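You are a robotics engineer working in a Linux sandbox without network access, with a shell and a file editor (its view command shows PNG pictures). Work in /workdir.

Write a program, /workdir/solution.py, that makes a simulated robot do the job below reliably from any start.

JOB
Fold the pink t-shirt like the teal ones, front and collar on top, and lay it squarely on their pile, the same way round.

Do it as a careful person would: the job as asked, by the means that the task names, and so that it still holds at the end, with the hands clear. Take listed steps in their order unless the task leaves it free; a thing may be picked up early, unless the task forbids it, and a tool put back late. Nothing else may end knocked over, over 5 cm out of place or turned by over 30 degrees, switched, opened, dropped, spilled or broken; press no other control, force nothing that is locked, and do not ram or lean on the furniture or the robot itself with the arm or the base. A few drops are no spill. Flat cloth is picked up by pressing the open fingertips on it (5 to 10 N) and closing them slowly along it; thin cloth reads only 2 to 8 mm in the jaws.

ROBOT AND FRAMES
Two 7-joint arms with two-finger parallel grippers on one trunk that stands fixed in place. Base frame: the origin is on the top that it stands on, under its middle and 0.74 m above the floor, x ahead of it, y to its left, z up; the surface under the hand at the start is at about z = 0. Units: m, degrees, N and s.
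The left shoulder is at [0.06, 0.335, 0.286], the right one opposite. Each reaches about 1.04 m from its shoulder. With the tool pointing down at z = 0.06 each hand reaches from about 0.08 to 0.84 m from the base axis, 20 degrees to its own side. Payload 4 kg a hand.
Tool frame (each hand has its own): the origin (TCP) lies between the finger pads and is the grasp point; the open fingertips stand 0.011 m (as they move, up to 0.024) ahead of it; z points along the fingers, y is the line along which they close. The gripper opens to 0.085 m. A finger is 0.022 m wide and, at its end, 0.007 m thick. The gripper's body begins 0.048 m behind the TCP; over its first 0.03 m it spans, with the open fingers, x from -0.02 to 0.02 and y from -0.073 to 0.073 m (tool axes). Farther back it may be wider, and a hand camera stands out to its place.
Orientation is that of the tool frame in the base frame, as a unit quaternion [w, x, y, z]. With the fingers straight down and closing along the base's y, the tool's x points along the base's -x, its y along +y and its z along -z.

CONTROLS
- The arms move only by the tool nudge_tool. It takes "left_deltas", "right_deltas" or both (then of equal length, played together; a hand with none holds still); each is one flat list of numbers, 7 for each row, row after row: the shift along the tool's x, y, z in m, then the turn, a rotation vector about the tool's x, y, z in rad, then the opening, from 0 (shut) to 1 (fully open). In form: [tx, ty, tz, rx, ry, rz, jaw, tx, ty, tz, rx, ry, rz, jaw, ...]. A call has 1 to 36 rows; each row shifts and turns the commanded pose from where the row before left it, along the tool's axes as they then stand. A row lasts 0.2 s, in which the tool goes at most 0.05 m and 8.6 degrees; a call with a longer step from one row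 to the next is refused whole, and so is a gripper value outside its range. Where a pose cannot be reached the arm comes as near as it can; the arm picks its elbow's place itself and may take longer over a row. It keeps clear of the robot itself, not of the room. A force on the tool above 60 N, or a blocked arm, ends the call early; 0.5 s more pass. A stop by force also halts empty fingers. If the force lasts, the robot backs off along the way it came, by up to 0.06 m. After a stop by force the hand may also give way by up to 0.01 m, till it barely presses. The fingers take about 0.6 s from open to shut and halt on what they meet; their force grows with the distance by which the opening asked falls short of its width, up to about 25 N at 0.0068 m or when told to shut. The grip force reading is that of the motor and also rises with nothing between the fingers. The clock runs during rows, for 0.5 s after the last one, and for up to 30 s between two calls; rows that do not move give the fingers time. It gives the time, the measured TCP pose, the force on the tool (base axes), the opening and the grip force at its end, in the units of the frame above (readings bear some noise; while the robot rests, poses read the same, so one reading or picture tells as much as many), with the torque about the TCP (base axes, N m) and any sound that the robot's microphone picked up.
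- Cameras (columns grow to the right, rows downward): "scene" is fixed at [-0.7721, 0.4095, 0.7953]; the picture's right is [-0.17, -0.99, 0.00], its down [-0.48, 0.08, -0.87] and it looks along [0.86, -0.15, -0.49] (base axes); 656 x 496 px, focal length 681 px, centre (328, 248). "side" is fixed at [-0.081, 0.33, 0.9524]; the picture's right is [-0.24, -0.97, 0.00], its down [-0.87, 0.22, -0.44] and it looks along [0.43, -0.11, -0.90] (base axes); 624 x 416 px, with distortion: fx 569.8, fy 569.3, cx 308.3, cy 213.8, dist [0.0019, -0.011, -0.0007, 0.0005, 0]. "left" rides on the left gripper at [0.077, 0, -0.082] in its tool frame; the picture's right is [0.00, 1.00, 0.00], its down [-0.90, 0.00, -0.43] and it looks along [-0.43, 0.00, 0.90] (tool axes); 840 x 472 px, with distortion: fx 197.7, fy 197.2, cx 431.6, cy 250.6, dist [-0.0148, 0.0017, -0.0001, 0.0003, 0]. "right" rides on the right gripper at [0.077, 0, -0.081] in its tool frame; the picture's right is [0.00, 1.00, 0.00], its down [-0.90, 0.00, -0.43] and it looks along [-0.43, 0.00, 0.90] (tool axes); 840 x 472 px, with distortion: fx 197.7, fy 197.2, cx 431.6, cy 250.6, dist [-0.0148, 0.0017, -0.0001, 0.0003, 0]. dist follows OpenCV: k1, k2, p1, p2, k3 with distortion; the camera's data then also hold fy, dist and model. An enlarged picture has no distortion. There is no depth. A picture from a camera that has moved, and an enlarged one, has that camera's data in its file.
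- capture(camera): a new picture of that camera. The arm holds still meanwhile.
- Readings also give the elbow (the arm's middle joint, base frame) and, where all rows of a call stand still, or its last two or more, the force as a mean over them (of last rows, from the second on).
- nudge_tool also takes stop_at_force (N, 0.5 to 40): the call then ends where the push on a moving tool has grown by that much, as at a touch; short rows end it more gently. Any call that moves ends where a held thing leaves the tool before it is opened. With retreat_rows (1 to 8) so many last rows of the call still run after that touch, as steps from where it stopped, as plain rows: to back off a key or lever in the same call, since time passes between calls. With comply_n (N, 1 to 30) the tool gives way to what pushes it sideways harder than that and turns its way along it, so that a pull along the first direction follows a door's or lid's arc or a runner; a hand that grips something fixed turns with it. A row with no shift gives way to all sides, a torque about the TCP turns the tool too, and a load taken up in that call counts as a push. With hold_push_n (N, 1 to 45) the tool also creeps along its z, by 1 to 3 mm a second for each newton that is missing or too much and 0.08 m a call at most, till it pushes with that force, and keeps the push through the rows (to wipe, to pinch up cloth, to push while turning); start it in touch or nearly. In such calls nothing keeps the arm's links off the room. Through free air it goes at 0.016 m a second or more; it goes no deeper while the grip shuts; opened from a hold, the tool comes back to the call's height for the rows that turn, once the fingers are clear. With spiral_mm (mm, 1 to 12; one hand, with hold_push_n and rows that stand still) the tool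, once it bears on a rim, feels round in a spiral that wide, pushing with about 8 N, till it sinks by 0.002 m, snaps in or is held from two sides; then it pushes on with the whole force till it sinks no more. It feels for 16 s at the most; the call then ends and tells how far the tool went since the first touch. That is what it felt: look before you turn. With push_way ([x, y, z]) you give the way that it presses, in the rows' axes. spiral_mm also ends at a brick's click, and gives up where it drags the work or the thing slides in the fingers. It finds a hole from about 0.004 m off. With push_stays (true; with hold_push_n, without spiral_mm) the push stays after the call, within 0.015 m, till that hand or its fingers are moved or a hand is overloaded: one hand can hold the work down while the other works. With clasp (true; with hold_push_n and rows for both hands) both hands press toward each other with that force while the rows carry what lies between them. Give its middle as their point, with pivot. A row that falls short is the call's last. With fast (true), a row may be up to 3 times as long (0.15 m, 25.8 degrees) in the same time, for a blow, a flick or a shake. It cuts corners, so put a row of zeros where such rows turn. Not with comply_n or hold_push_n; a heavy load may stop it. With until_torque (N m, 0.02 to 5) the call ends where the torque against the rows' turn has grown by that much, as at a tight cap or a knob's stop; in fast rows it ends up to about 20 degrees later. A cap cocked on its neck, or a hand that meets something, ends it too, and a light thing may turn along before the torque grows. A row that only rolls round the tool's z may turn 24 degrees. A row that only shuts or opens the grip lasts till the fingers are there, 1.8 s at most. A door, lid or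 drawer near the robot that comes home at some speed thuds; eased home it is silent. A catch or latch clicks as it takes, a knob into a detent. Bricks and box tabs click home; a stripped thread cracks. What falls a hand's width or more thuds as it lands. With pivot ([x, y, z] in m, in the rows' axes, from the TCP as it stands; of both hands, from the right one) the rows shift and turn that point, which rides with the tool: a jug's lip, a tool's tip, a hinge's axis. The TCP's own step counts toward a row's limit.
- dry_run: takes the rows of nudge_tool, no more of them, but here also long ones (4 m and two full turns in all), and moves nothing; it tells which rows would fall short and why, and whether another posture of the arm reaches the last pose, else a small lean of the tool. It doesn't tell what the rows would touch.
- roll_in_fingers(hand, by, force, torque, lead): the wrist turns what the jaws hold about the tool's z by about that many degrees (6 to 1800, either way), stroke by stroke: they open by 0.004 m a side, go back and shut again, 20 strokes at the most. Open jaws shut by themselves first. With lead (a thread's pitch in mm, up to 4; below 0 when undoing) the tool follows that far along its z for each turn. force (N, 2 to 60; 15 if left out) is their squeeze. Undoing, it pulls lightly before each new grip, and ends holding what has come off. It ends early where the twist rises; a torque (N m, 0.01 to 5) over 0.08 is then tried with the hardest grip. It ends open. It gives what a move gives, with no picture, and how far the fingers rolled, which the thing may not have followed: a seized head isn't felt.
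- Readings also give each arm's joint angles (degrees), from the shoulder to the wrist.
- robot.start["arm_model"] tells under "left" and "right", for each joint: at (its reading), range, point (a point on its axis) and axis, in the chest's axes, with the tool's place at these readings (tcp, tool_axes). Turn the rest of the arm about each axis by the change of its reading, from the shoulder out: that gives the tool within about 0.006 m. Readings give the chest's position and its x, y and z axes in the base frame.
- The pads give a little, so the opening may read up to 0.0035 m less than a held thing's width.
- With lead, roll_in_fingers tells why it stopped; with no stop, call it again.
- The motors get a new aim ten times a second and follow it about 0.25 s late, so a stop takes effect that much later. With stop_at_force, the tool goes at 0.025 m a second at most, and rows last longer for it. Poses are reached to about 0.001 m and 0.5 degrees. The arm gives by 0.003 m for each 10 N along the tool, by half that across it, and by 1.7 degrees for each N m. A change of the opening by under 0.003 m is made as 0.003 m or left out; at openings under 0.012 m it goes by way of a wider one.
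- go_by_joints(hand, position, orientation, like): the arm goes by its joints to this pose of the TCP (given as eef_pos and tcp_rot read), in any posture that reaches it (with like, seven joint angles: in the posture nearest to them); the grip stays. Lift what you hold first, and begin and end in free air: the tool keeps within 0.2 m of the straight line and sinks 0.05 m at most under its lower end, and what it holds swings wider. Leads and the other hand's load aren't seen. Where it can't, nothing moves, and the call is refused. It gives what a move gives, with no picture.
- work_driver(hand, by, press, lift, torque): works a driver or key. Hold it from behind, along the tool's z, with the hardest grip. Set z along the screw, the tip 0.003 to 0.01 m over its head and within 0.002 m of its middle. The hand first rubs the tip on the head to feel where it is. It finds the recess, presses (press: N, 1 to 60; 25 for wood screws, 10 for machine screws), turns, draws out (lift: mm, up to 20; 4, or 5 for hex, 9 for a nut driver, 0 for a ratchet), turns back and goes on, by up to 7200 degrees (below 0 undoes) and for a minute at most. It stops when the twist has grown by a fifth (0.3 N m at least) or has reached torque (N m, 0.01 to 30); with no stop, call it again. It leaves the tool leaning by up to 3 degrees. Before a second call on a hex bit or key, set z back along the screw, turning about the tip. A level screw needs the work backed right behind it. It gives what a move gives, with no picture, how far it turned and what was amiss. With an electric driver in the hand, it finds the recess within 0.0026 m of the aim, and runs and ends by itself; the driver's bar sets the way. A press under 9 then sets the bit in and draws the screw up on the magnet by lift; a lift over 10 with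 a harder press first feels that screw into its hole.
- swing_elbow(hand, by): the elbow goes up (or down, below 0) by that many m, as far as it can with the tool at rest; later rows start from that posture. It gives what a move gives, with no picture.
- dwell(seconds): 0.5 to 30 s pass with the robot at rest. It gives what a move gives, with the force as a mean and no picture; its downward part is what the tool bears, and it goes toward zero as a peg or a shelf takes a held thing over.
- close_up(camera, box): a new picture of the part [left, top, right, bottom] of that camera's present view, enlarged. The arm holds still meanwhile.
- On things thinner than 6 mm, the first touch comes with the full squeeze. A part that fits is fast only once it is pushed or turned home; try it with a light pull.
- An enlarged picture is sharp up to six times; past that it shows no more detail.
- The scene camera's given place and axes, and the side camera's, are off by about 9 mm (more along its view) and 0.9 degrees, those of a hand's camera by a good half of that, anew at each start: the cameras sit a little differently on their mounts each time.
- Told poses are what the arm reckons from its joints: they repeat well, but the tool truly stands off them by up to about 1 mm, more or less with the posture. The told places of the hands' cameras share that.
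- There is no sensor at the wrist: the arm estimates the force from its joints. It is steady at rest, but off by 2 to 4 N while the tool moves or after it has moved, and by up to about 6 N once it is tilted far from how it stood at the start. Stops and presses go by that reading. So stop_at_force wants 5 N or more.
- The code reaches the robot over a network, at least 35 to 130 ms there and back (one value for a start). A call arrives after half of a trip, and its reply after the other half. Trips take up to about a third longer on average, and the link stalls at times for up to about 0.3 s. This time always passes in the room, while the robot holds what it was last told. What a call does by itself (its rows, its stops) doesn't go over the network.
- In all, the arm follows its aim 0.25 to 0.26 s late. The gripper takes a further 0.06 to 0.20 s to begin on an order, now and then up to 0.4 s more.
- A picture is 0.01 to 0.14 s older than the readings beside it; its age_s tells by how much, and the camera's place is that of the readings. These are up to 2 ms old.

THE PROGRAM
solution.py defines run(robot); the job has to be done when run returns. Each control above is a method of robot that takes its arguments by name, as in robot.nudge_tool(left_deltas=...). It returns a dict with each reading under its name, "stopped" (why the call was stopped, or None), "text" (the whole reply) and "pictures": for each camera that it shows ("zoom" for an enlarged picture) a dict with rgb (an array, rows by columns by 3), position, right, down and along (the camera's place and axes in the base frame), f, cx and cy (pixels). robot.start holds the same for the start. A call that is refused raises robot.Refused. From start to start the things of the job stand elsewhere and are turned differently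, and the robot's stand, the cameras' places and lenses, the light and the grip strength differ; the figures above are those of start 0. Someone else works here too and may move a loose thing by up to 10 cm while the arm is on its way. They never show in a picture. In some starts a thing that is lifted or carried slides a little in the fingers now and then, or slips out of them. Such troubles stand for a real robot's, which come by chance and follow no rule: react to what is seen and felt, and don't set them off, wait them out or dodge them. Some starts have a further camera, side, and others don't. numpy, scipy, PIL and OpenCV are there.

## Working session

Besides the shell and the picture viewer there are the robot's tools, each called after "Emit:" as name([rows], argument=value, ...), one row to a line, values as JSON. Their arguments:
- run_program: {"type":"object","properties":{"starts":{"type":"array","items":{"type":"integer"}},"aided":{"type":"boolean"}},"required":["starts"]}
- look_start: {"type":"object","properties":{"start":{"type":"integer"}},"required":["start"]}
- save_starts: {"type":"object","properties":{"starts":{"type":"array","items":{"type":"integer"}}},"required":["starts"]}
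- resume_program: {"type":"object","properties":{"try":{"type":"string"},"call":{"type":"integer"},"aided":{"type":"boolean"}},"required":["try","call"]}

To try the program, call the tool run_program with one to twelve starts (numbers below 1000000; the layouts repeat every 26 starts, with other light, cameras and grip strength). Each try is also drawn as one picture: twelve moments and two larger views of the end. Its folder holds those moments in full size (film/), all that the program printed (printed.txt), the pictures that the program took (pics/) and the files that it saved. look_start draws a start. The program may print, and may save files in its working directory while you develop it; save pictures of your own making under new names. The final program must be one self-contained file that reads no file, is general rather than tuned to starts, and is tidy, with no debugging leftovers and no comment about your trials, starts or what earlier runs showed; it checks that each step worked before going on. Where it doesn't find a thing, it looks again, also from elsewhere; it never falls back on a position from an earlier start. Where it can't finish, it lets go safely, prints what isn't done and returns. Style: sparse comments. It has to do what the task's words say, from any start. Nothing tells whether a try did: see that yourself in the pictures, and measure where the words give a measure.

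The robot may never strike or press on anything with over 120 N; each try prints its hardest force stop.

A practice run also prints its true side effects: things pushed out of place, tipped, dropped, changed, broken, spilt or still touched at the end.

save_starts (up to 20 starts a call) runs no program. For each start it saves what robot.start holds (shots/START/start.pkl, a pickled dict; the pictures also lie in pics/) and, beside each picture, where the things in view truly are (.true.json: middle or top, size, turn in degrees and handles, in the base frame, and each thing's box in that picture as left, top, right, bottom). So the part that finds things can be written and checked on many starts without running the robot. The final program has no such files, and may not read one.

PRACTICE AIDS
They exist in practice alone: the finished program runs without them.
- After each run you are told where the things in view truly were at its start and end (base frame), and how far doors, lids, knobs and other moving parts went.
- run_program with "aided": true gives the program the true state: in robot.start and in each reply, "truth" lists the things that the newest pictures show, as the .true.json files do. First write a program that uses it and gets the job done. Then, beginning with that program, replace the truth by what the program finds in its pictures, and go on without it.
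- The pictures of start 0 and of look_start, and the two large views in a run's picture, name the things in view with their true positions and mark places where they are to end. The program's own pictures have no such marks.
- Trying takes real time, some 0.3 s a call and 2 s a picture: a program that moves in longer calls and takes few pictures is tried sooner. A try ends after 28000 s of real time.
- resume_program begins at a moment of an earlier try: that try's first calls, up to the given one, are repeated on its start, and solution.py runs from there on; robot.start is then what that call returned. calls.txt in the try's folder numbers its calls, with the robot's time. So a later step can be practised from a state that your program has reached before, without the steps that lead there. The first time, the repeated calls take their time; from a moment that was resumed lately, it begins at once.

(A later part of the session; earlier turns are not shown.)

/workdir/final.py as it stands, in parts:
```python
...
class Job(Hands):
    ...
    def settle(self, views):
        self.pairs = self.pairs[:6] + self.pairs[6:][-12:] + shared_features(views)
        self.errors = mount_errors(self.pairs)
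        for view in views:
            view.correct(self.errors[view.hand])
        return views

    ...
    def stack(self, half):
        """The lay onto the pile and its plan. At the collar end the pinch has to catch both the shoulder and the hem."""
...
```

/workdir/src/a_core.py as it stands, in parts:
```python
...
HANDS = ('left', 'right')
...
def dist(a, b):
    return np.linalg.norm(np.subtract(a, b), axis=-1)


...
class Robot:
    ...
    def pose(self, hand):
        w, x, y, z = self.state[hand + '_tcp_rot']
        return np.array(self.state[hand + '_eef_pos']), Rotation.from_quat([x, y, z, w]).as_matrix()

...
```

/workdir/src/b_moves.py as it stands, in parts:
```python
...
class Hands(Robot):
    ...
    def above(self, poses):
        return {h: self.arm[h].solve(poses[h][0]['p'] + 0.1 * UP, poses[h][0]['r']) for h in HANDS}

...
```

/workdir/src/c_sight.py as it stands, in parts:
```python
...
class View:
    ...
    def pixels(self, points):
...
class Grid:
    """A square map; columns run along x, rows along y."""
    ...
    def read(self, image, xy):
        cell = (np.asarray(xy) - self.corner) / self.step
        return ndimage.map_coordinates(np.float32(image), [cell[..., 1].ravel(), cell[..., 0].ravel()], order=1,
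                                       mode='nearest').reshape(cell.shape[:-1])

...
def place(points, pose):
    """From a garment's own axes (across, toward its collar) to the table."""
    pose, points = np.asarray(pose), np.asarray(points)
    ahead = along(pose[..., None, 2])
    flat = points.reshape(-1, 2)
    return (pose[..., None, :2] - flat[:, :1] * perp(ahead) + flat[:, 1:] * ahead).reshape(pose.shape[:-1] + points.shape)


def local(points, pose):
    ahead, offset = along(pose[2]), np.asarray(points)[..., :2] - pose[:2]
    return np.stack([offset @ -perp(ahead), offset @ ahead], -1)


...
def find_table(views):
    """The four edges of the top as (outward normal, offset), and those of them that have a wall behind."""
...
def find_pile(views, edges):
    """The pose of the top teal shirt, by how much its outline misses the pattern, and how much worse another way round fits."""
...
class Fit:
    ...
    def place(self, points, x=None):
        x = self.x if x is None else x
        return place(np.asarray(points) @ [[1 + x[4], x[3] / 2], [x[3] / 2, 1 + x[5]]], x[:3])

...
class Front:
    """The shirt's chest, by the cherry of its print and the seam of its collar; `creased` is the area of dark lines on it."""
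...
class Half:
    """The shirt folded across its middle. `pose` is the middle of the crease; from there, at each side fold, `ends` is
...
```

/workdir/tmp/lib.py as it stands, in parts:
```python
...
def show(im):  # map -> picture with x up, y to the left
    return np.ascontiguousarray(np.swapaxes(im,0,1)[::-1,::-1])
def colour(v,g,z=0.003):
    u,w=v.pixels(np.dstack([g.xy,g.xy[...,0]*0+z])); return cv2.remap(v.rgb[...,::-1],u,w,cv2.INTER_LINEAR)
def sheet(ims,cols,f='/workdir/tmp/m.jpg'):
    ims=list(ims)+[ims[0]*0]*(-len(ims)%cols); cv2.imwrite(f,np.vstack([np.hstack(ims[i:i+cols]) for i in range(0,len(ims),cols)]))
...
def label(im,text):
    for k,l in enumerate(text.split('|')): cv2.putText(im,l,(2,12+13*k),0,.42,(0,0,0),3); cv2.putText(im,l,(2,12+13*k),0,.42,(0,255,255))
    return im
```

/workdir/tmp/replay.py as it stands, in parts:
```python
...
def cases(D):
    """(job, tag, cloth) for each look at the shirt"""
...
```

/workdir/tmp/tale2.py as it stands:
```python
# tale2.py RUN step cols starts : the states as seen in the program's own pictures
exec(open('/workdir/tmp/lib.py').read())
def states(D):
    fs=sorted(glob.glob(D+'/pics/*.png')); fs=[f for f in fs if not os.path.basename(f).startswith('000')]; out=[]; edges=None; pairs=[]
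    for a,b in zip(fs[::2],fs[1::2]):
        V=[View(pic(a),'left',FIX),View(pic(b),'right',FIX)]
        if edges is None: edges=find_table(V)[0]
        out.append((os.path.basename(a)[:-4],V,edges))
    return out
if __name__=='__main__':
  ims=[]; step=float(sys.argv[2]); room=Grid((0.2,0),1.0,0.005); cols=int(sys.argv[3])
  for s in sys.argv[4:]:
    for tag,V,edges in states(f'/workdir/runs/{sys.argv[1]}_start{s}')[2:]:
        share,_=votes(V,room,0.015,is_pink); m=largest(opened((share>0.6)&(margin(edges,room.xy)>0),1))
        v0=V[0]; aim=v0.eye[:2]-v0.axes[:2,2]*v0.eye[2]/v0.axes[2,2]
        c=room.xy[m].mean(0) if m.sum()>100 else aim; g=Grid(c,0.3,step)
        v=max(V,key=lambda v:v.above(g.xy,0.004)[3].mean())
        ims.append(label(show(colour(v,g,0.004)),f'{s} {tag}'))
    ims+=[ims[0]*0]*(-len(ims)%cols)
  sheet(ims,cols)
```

```bash
cd /workdir; cat > tmp/sides.py <<'EOF'
# sides.py RUN.. : for every pile lay the side, the hands' tilts, and the corner gaps afterwards
import sys; argv=sys.argv; sys.argv=['x']
exec(open('/workdir/tmp/replay.py').read())
ims=[]
for D in sorted(sum([glob.glob(f'/workdir/runs/{r}') for r in argv[2:]],[])):
    last=None
    for job,tag,c in cases(D):
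        fr=Front(c); h=Half(c,fr)
        if h.good and not c.floor:
            lay,plan=job.stack(h); side=int(np.sign(local(plan.end[:2],job.pile)[0])); info=[]
            for hand in HANDS:
                g=plan.lift[0][hand].p[:2]; l=local(g,h.pose); P=plan.poses[hand]
                def lean(r,pose):
                    z=local(r[:2,2],[0,0,pose[2]]); y=local(r[:2,1],[0,0,pose[2]]); return np.degrees(np.arcsin(z*[side,1])).round().astype(int).tolist()+[int(round(np.degrees(np.arctan(y[1]/y[0]))))*side]
                info.append(('collar' if l[1]>0.1 else 'crease',hand[0],lean(P[0]['r'],h.pose),lean(P[len(plan.lift)]['r'],job.pile),lean(P[-1]['r'],job.pile)))
            last=(side,sorted(info)[::-1],h,c)
        elif c.floor and last:
            side,info,h,c0=last; last=None
            cells=local(c.cells,job.pile); lo,hi=cells.min(0),cells.max(0)
            gaps=[round(1000*dist(cells,[hi[0] if s>0 else lo[0],lo[1]]).min()) for s in (side,-side)]
            print(D[-12:],tag[:3],'side',side,'crease corner gap near/far',gaps,'size',(hi-lo).round(3),*info,flush=True)
            l=np.dstack(np.meshgrid(np.linspace(-0.26,0.26,400),np.linspace(0.27,-0.055,250)))*[side,1]; xy=place(l,h.pose)
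            v=min(c0.views,key=lambda v:dist(v.eye[:2],c0.centre)); u,w=v.pixels(np.dstack([xy,xy[...,0]*0+0.006])); a=cv2.remap(v.rgb[...,::-1].copy(),u,w,1)
            l=np.dstack(np.meshgrid(np.linspace(-0.13,0.13,200),np.linspace(0.16,-0.165,250)))*[side,1]; xy=place(l,job.pile)
            v=min(c.views,key=lambda v:dist(v.eye[:2],job.pile[:2])); u,w=v.pixels(np.dstack([xy,xy[...,0]*0+0.06])); b=cv2.remap(v.rgb[...,::-1].copy(),u,w,1)
            cv2.imwrite(f'/workdir/tmp/sd_{D[-12:]}_{tag[:3]}.png',label(np.hstack([a,b]),f'{D[-3:]} {gaps}'))
EOF
export OMP_NUM_THREADS=1; rm -f tmp/sd_*; python3 tmp/sides.py x '019_start*' > tmp/s19.txt 2>&1 & python3 tmp/sides.py x '020_start*' > tmp/s20.txt 2>&1; wait; cat tmp/s19.txt tmp/s20.txt
```

```text
019_start208 237 side 1 crease corner gap near/far [17, 22] size [0.184 0.231] ('crease', 'r', [0, -10, 0], [0, -20, 0], [0, -20, 0]) ('collar', 'l', [0, -10, 0], [15, -19, 5], [0, -20, 0])
019_start209 088 side -1 crease corner gap near/far [10, 21] size [0.19 0.23] ('crease', 'l', [0, 10, 0], [0, 0, 0], [0, 10, 0]) ('collar', 'r', [0, 0, 0], [-30, 9, 6], [0, 10, 0])
019_start210 086 side -1 crease corner gap near/far [15, 39] size [0.19 0.23] ('crease', 'l', [0, 0, 0], [0, 0, 0], [15, 0, 0]) ('collar', 'r', [0, 0, 0], [-30, 9, 6], [-15, 10, 3])
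019_start210 195 side 1 crease corner gap near/far [10, 35] size [0.188 0.22 ] ('crease', 'r', [0, 0, 0], [45, 7, -10], [30, 9, -6]) ('collar', 'l', [0, 0, 0], [0, 10, 0], [0, 20, 0])
019_start211 119 side 1 crease corner gap near/far [19, 28] size [0.173 0.234] ('crease', 'l', [0, 10, 0], [0, 0, 0], [0, 10, 0]) ('collar', 'r', [0, 10, 0], [15, 0, 0], [0, 10, 0])
019_start212 088 side 1 crease corner gap near/far [12, 16] size [0.194 0.228] ('crease', 'r', [0, 0, 0], [45, 0, 0], [30, 0, 0]) ('collar', 'l', [0, 0, 0], [0, 10, 0], [-15, 10, 3])
019_start213 087 side 1 crease corner gap near/far [12, 29] size [0.194 0.224] ('crease', 'r', [0, 0, 0], [30, -9, 6], [30, 9, -6]) ('collar', 'l', [0, 0, 0], [-15, 10, 3], [-15, 19, 5])
019_start214 090 side 1 crease corner gap near/far [13, 30] size [0.19  0.239] ('crease', 'l', [0, 10, 0], [0, 0, 0], [0, 10, 0]) ('collar', 'r', [0, 10, 0], [15, 0, 0], [0, 10, 0])
019_start215 086 side -1 crease corner gap near/far [11, 35] size [0.198 0.229] ('crease', 'l', [0, 0, 0], [0, 0, 0], [15, 0, 0]) ('collar', 'r', [0, 0, 0], [-30, 0, 0], [-15, 10, 3])
019_start216 091 side 1 crease corner gap near/far [9, 16] size [0.193 0.228] ('crease', 'r', [0, -10, 0], [15, 10, -3], [0, 10, 0]) ('collar', 'l', [0, -10, 0], [0, 10, 0], [15, 10, -3])
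019_start218 115 side -1 crease corner gap near/far [13, 27] size [0.187 0.225] ('crease', 'r', [0, 10, 0], [0, 0, 0], [0, 0, 0]) ('collar', 'l', [0, 0, 0], [-15, -10, -3], [-15, -10, -3])
019_start219 085 side 1 crease corner gap near/far [7, 29] size [0.188 0.224] ('crease', 'r', [0, 0, 0], [30, 9, -6], [15, 0, 0]) ('collar', 'l', [0, 0, 0], [15, 0, 0], [0, 0, 0])
020_start220 091 side -1 crease corner gap near/far [13, 17] size [0.194 0.234] ('crease', 'l', [0, 0, 0], [-30, -9, -6], [-15, -10, -3]) ('collar', 'r', [0, 0, 0], [0, 0, 0], [0, -10, 0])
020_start221 088 side 1 crease corner gap near/far [10, 19] size [0.191 0.228] ('crease', 'r', [0, 0, 0], [30, -9, 6], [15, 0, 0]) ('collar', 'l', [0, 0, 0], [-15, 10, 3], [-15, 10, 3])
020_start222 085 side 1 crease corner gap near/far [10, 17] size [0.17  0.225] ('crease', 'l', [0, 10, 0], [0, 0, 0], [0, 10, 0]) ('collar', 'r', [0, 0, 0], [30, 0, 0], [15, 10, -3])
020_start222 182 side 1 crease corner gap near/far [13, 16] size [0.193 0.226] ('crease', 'r', [0, 0, 0], [30, -9, 6], [30, 9, -6]) ('collar', 'l', [0, 0, 0], [15, 0, 0], [15, 19, -5])
020_start223 142 side 1 crease corner gap near/far [10, 20] size [0.192 0.23 ] ('crease', 'r', [0, 0, 0], [15, 10, -3], [0, 10, 0]) ('collar', 'l', [0, 0, 0], [15, 10, -3], [0, 10, 0])
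020_start224 145 side 1 crease corner gap near/far [14, 12] size [0.176 0.227] ('crease', 'r', [0, 0, 0], [15, 0, 0], [15, 10, -3]) ('collar', 'l', [0, 0, 0], [0, 0, 0], [15, 10, -3])
020_start225 088 side 1 crease corner gap near/far [15, 24] size [0.191 0.225] ('crease', 'r', [0, 0, 0], [45, -7, 10], [30, 0, 0]) ('collar', 'l', [0, 0, 0], [0, 10, 0], [-15, 19, 5])
020_start226 085 side -1 crease corner gap near/far [9, 18] size [0.19  0.225] ('crease', 'l', [0, -10, 0], [-15, 0, 0], [0, 0, 0]) ('collar', 'r', [0, -10, 0], [15, 0, 0], [0, 0, 0])
020_start227 132 side 1 crease corner gap near/far [10, 38] size [0.191 0.227] ('crease', 'r', [0, 0, 0], [30, -9, 6], [15, 0, 0]) ('collar', 'l', [0, 0, 0], [0, 0, 0], [-15, 10, 3])
020_start228 166 side 1 crease corner gap near/far [14, 29] size [0.189 0.235] ('crease', 'r', [0, -10, 0], [15, -10, 3], [15, -19, 5]) ('collar', 'l', [0, -10, 0], [15, -10, 3], [0, -20, 0])
020_start229 086 side -1 crease corner gap near/far [9, 35] size [0.188 0.226] ('crease', 'l', [0, 0, 0], [0, -10, 0], [0, 0, 0]) ('collar', 'r', [0, 0, 0], [-15, -10, -3], [-15, 0, 0])
020_start230 115 side -1 crease corner gap near/far [21, 46] size [0.201 0.235] ('crease', 'l', [0, 10, 0], [15, 10, -3], [0, 20, 0]) ('collar', 'r', [0, -10, 0], [-15, -10, -3], [-15, 0, 0])
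020_start230 403 side -1 crease corner gap near/far [16, 31] size [0.207 0.225] ('crease', 'l', [0, 20, 0], [15, 10, -3], [0, 20, 0]) ('collar', 'r', [0, 0, 0], [0, -10, 0], [0, 0, 0])
020_start243 091 side 1 crease corner gap near/far [9, 37] size [0.183 0.223] ('crease', 'r', [0, 0, 0], [15, 0, 0], [0, 10, 0]) ('collar', 'l', [0, 0, 0], [30, 0, 0], [15, 10, -3])
```

```bash
cd /workdir; cat > tmp/sd.py <<'EOF'
import cv2,glob,numpy as np,sys
fs=sorted(glob.glob('/workdir/tmp/sd_*.png')); ims=[cv2.imread(f) for f in fs]; ims+=[ims[0]*0]*(-len(ims)%3)
rows=[np.hstack(ims[i:i+3]) for i in range(0,len(ims),3)]
cv2.imwrite('/workdir/tmp/m.jpg',np.vstack(rows[:5])); cv2.imwrite('/workdir/tmp/m2.jpg',np.vstack(rows[5:]))
EOF
python3 tmp/sd.py
```

```text
(no output)
```

View /workdir/tmp/m.jpg

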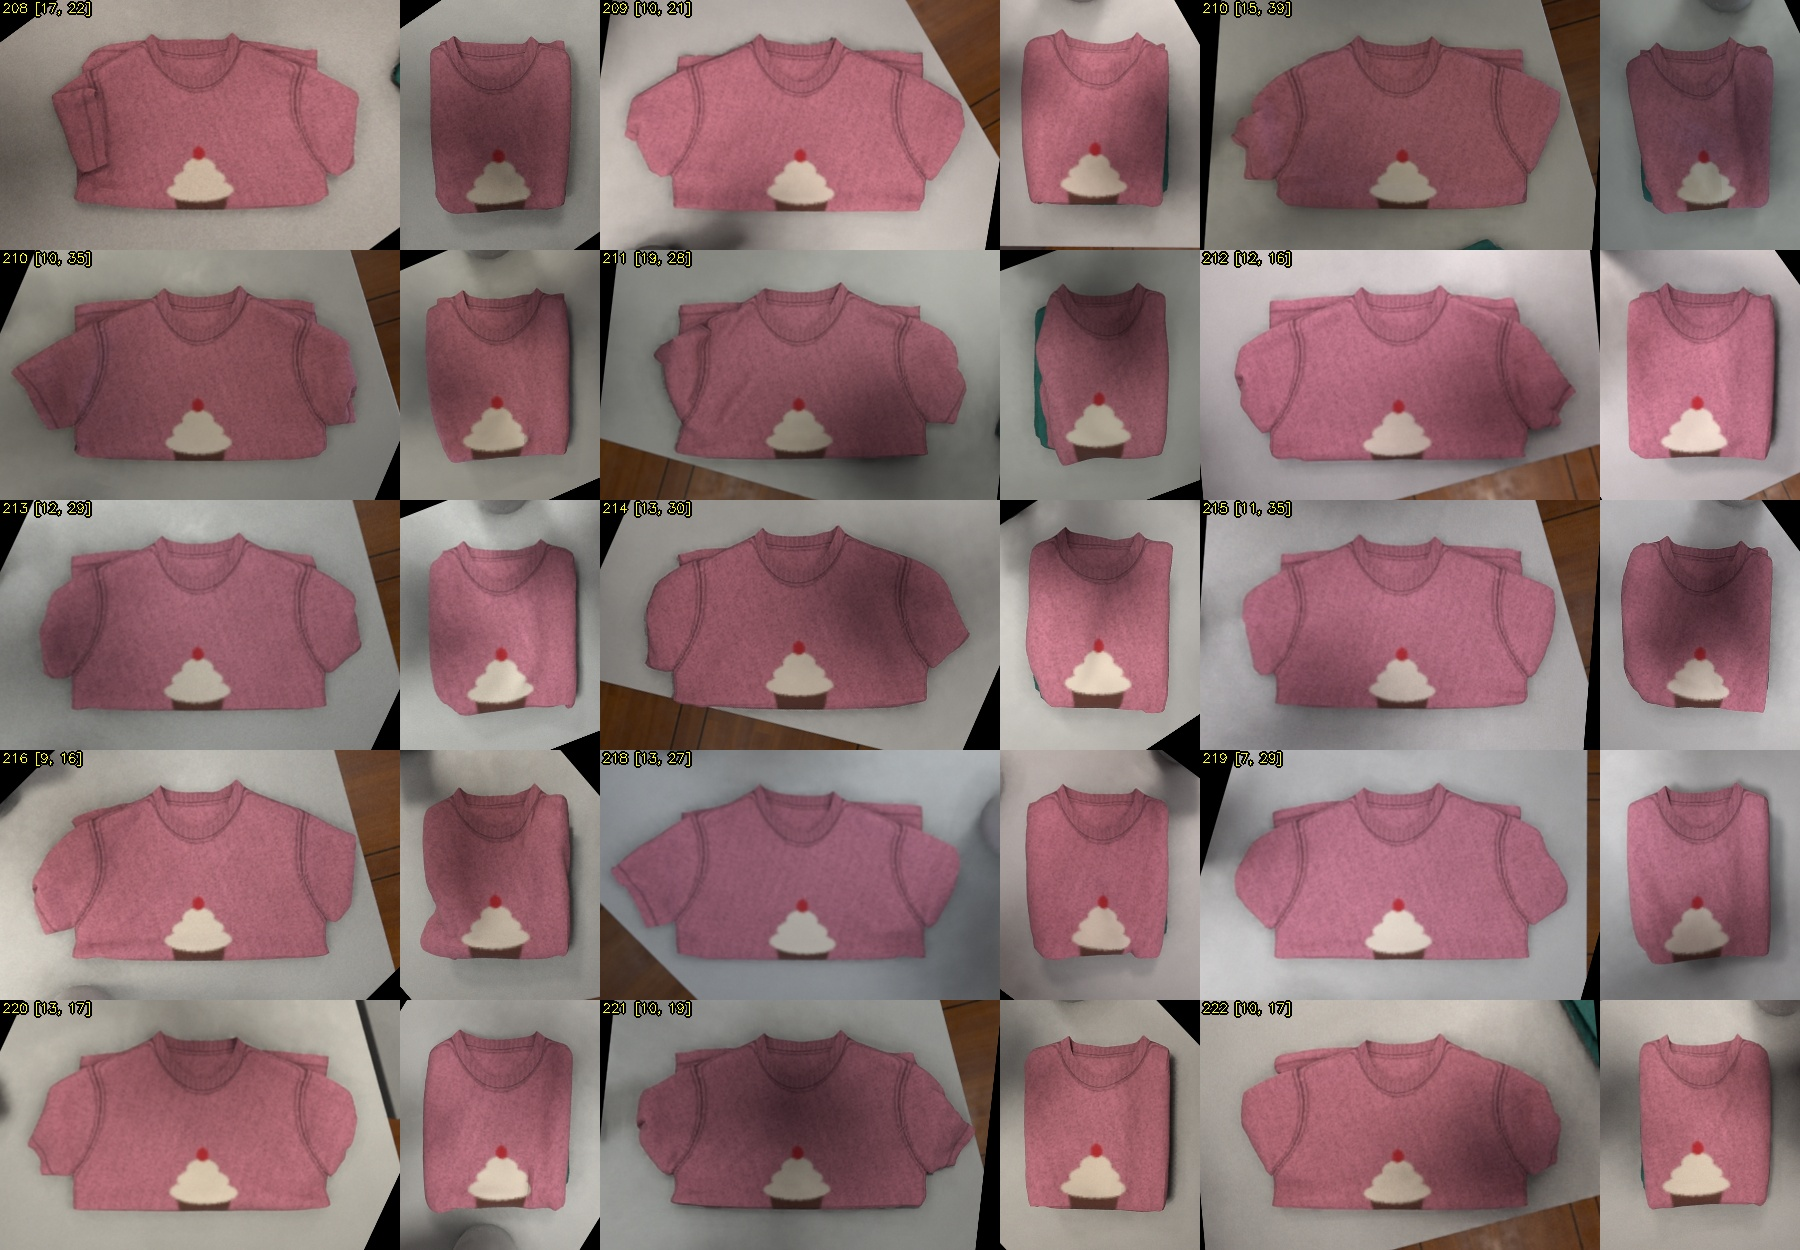

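View /workdir/tmp/m2.jpg

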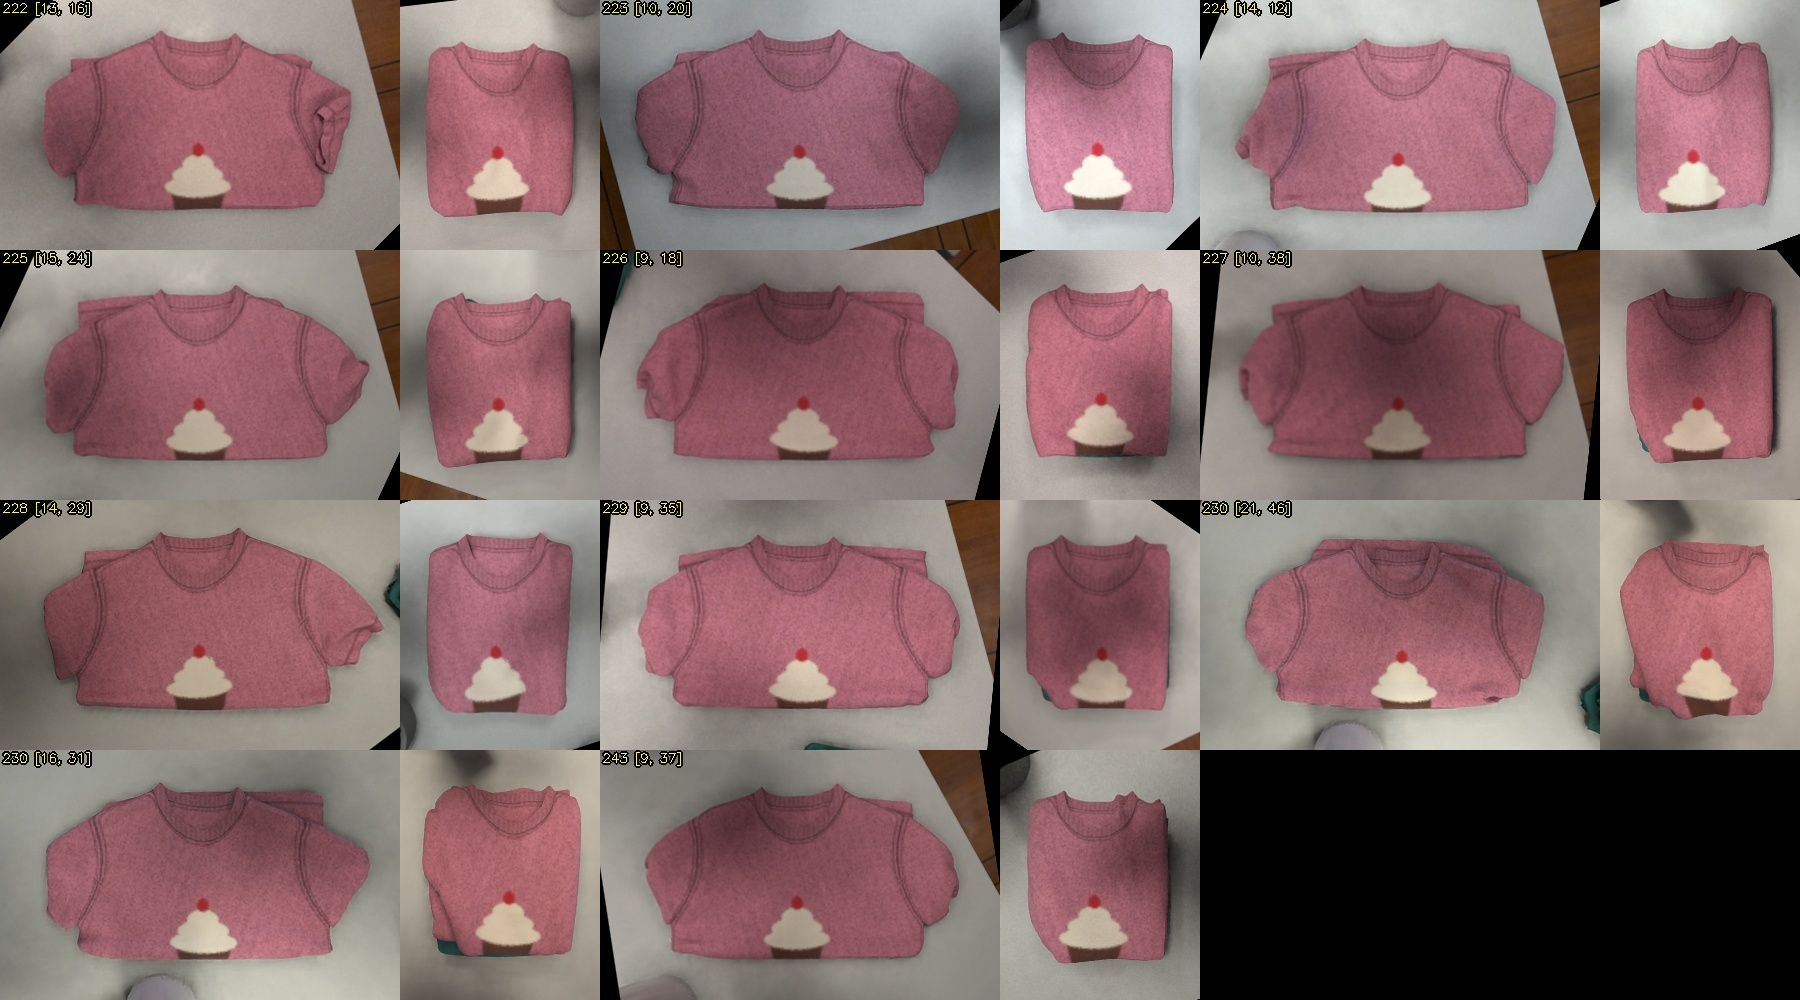

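```bash
cd /workdir; cat > tmp/pm.py <<'EOF'
import sys; argv=sys.argv; sys.argv=['x']
exec(open('/workdir/tmp/replay.py').read())
D=f'/workdir/runs/{argv[1]}_start{argv[2]}'
job=Job(L); S=states(D); job.settle(S[0][1]); edges=find_table(S[0][1])[0]; ims=[]; g=Grid((0.26,0.03),0.22,0.0016)
for tag,V,_ in S:
    job.settle(V); p,miss,lead=find_pile(V,edges)
    print(tag,None if p is None else (p[:2].round(3),np.degrees(p[2]).round()),round(miss,4),round(lead,1))
    v=max(V,key=lambda v:v.above(g.xy,0.004)[3].mean()); im=colour(v,g,0.036)
    for k in range(0,len(im),31): im[k,::3]=255; im[::3,k]=255
    ims.append(label(show(im),tag))
ims+=[ims[0]*0]*(-len(ims)%7); sheet(ims,7)
EOF
python3 tmp/pm.py 020 230
```

```text
005_left (array([0.259, 0.062]), np.float64(212.0)) 0.0015 3.7
010_zoom (array([0.258, 0.061]), np.float64(212.0)) 0.0018 3.2
015_zoom None 1.0 0.0
033_zoom (array([0.257, 0.063]), np.float64(212.0)) 0.0024 1.5
051_zoom (array([0.257, 0.062]), np.float64(212.0)) 0.0027 1.3
068_zoom (array([0.258, 0.062]), np.float64(212.0)) 0.0025 1.4
070_left (array([0.258, 0.062]), np.float64(212.0)) 0.0027 1.2
075_zoom (array([0.256, 0.061]), np.float64(213.0)) 0.0022 1.5
090_zoom (array([0.257, 0.057]), np.float64(212.0)) 0.0022 1.5
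095_zoom (array([0.261, 0.062]), np.float64(212.0)) 0.0014 4.7
115_zoom None 1.0 0.0
133_zoom (array([0.257, 0.058]), np.float64(212.0)) 0.0016 3.5
148_zoom (array([0.258, 0.057]), np.float64(213.0)) 0.0017 2.6
164_zoom (array([0.258, 0.056]), np.float64(212.0)) 0.0023 1.3
177_zoom (array([0.26 , 0.057]), np.float64(213.0)) 0.0024 1.5
179_left (array([0.26 , 0.058]), np.float64(213.0)) 0.0025 1.5
183_zoom (array([0.258, 0.058]), np.float64(212.0)) 0.0023 1.7
198_zoom (array([0.261, 0.06 ]), np.float64(211.0)) 0.002 1.5
211_zoom (array([0.26, 0.06]), np.float64(213.0)) 0.0023 1.6
226_zoom (array([0.26 , 0.064]), np.float64(212.0)) 0.0024 1.6
228_left (array([0.261, 0.064]), np.float64(211.0)) 0.0024 1.7
232_zoom (array([0.259, 0.065]), np.float64(211.0)) 0.002 1.8
246_zoom (array([0.27 , 0.075]), np.float64(215.0)) 0.0029 1.2
259_zoom (array([0.27 , 0.075]), np.float64(214.0)) 0.0026 1.3
273_zoom (array([0.271, 0.076]), np.float64(213.0)) 0.0021 1.4
275_left (array([0.271, 0.077]), np.float64(213.0)) 0.0021 1.3
280_zoom (array([0.272, 0.078]), np.float64(214.0)) 0.0018 2.0
293_zoom (array([0.273, 0.08 ]), np.float64(215.0)) 0.0029 1.1
305_zoom (array([0.269, 0.074]), np.float64(215.0)) 0.0025 1.2
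318_zoom (array([0.271, 0.077]), np.float64(214.0)) 0.0026 1.4
331_zoom (array([0.272, 0.078]), np.float64(215.0)) 0.0027 1.2
344_zoom (array([0.269, 0.074]), np.float64(214.0)) 0.0026 1.2
357_zoom (array([0.271, 0.075]), np.float64(214.0)) 0.0026 1.4
369_zoom (array([0.272, 0.076]), np.float64(215.0)) 0.0026 1.3
382_zoom (array([0.269, 0.075]), np.float64(214.0)) 0.0025 1.2
386_zoom (array([0.273, 0.081]), np.float64(215.0)) 0.0017 3.4
403_zoom None 1.0 0.0
```

View /workdir/tmp/m.jpg

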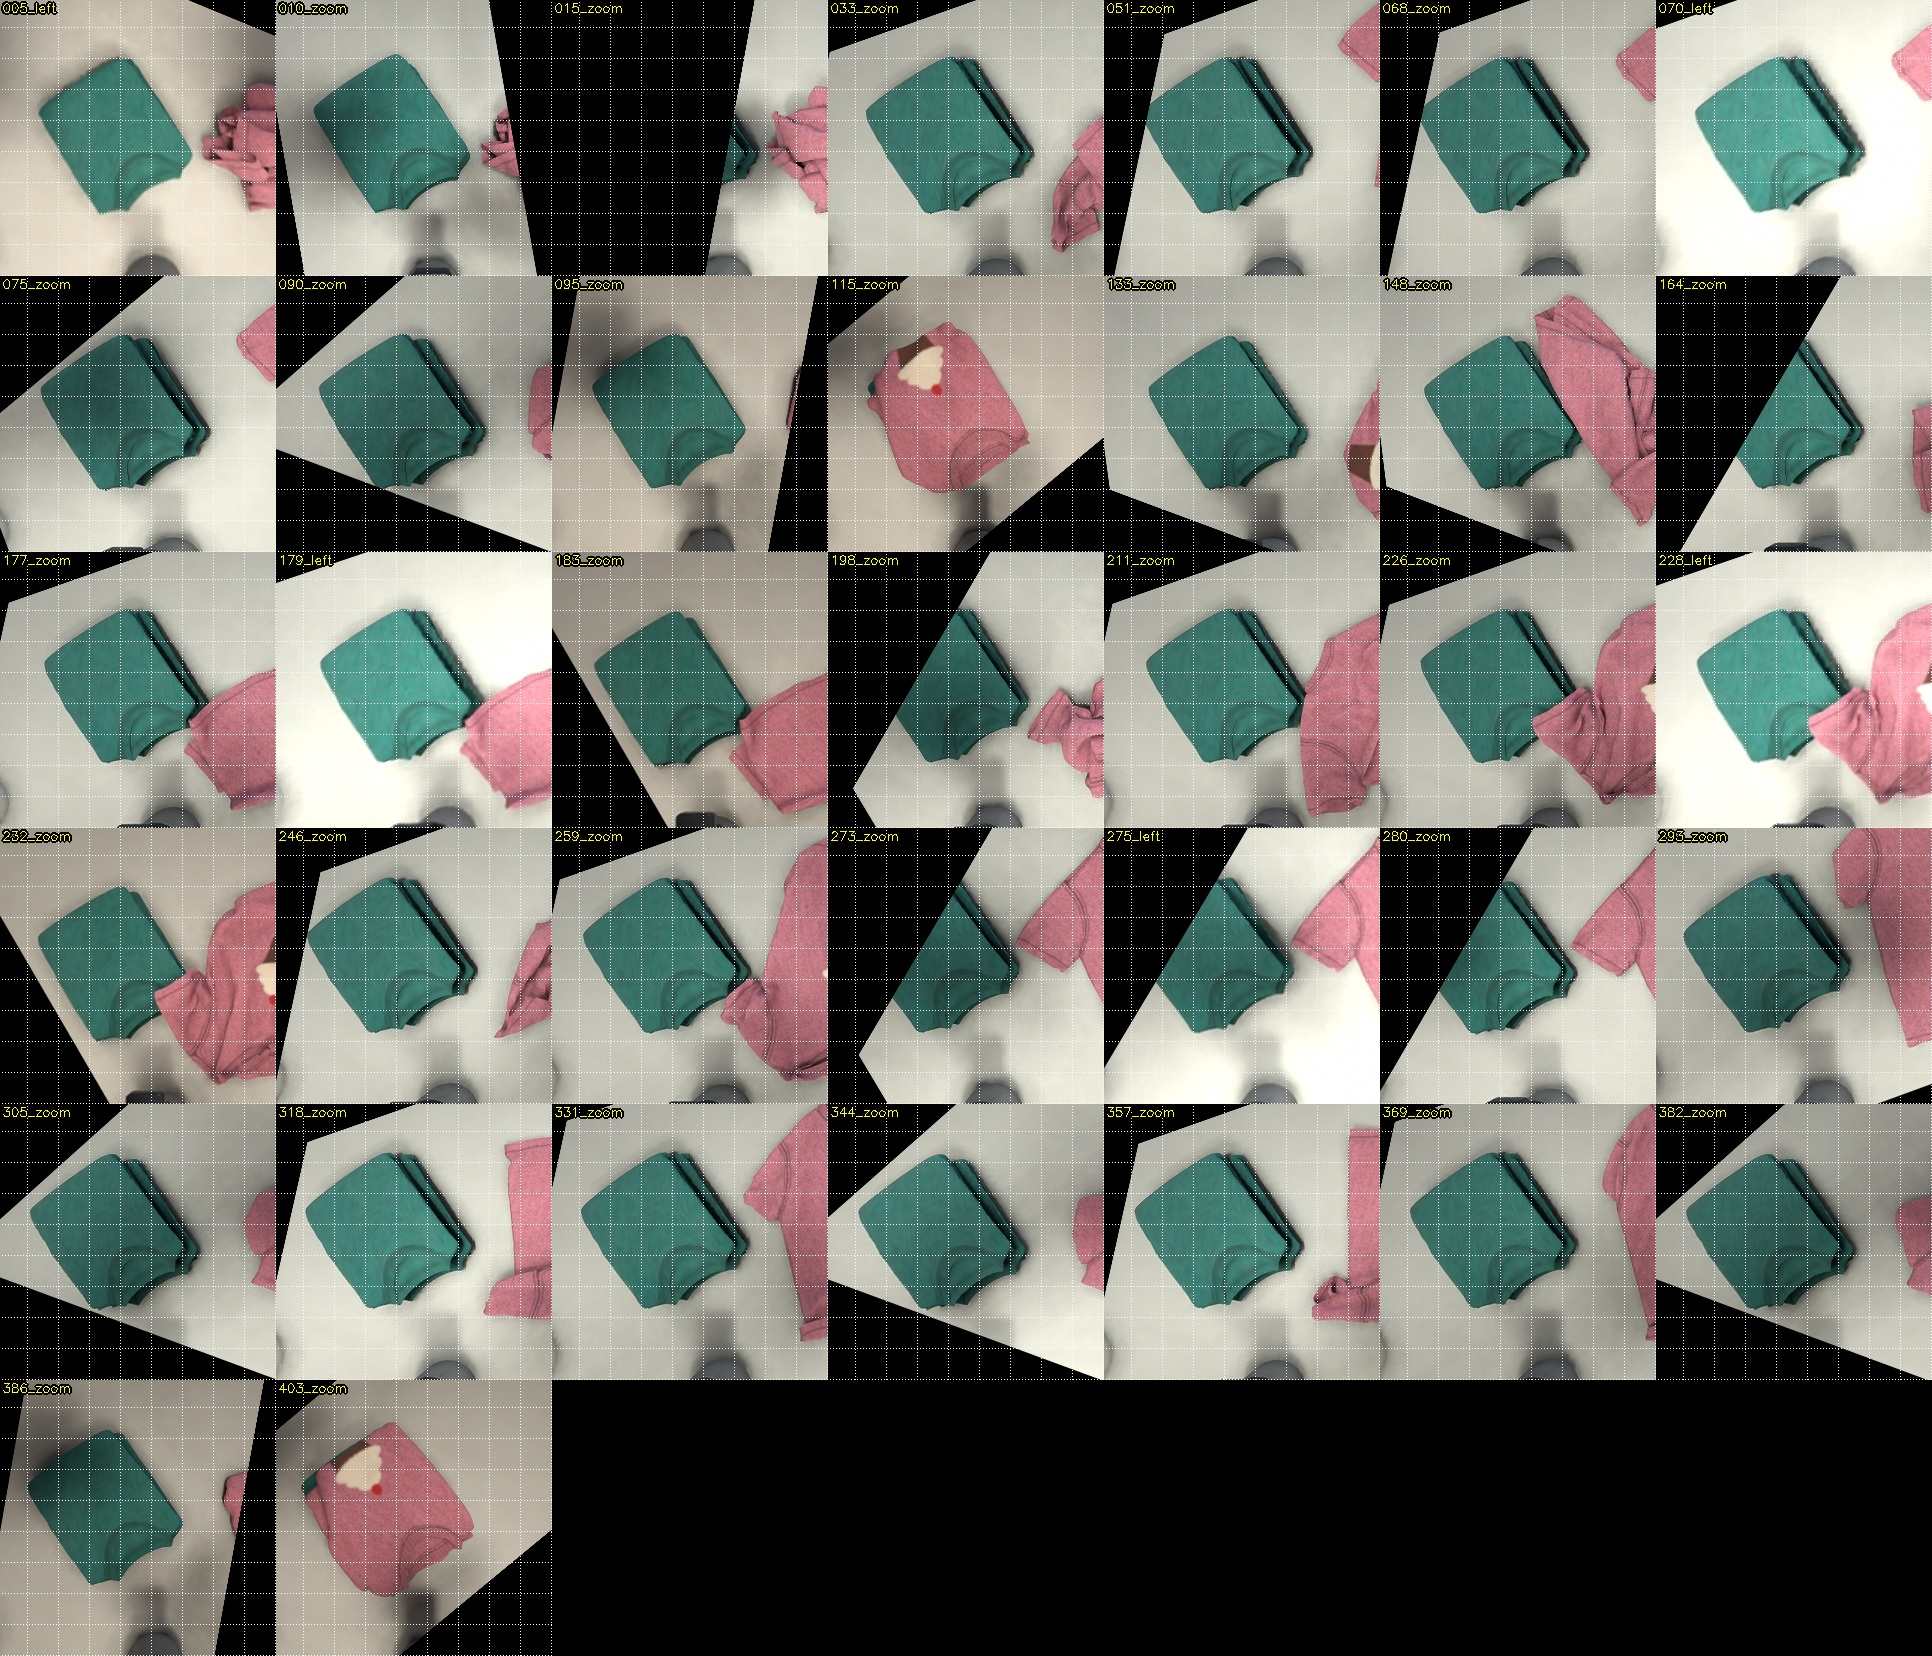

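```bash
cd /workdir; ls runs/01[678]_start*/w*pilehang_scene.jpg | wc -l; cat > tmp/hang.py <<'EOF'
exec(open('/workdir/tmp/lib.py').read())
fs=sorted(glob.glob('/workdir/runs/01[78]_start*/w*pilehang_scene.jpg'))[:20]
sheet([label(cv2.resize(cv2.imread(f),None,fx=0.7,fy=0.7),f.split('/')[-2]) for f in fs],4)
EOF
python3 tmp/hang.py; cat tmp/lib.py
```

```text
38
import pickle,time,glob,json,sys,os
exec(''.join(open(f).read() for f in sorted(glob.glob('/workdir/src/[a-d]_*.py'))))
def pic(f):
    p=json.load(open(f[:-3]+'json')); p['rgb']=cv2.imread(f)[...,::-1].copy(); return p
FIX=np.vstack([POST]+[[[0.06,y,z,0.052] for z in np.arange(0.03,0.35,0.04)] for y in (0.335,-0.335)])
def looks(run,s):
    out=[]
    for f in sorted(glob.glob(f'/workdir/runs/{run}_start{s}/v*_left.jpg')):
        tag=f.split('_')[-2]
        if tag[0]!='L' and tag!='first': continue
        n=int(os.path.basename(f)[1:3]); g=glob.glob(f'/workdir/runs/{run}_start{s}/v{n+1:02d}_*_right.jpg')[0]
        a,b=pic(f),pic(g); out.append((tag.lstrip('L'),[View(a,'left',FIX),View(b,'right',FIX)],b))
    return out
def show(im):  # map -> picture with x up, y to the left
    return np.ascontiguousarray(np.swapaxes(im,0,1)[::-1,::-1])
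def colour(v,g,z=0.003):
    u,w=v.pixels(np.dstack([g.xy,g.xy[...,0]*0+z])); return cv2.remap(v.rgb[...,::-1],u,w,cv2.INTER_LINEAR)
def sheet(ims,cols,f='/workdir/tmp/m.jpg'):
    ims=list(ims)+[ims[0]*0]*(-len(ims)%cols); cv2.imwrite(f,np.vstack([np.hstack(ims[i:i+cols]) for i in range(0,len(ims),cols)]))
def load(f):
    d=pickle.load(open(f,'rb')); V=[]
    for v in d['views']:
        rgb=cv2.imdecode(v['jpg'],1)[...,::-1].copy(); k=v['k']; A=v['told'][1]
        x=View(dict(rgb=rgb,position=v['told'][0],right=A[:,0],down=A[:,1],along=A[:,2],f=k[0,0],fy=k[1,1],cx=k[0,2],cy=k[1,2],dist=v['lens']),v['hand'])
        x.clear=np.unpackbits(v['clear'])[:x.clear.size].reshape(x.clear.shape); x.correct(v['error']); V.append(x)
    d['V']=V; d['tag']=os.path.basename(f)[:-4]; return d
def label(im,text):
    for k,l in enumerate(text.split('|')): cv2.putText(im,l,(2,12+13*k),0,.42,(0,0,0),3); cv2.putText(im,l,(2,12+13*k),0,.42,(0,255,255))
    return im
```

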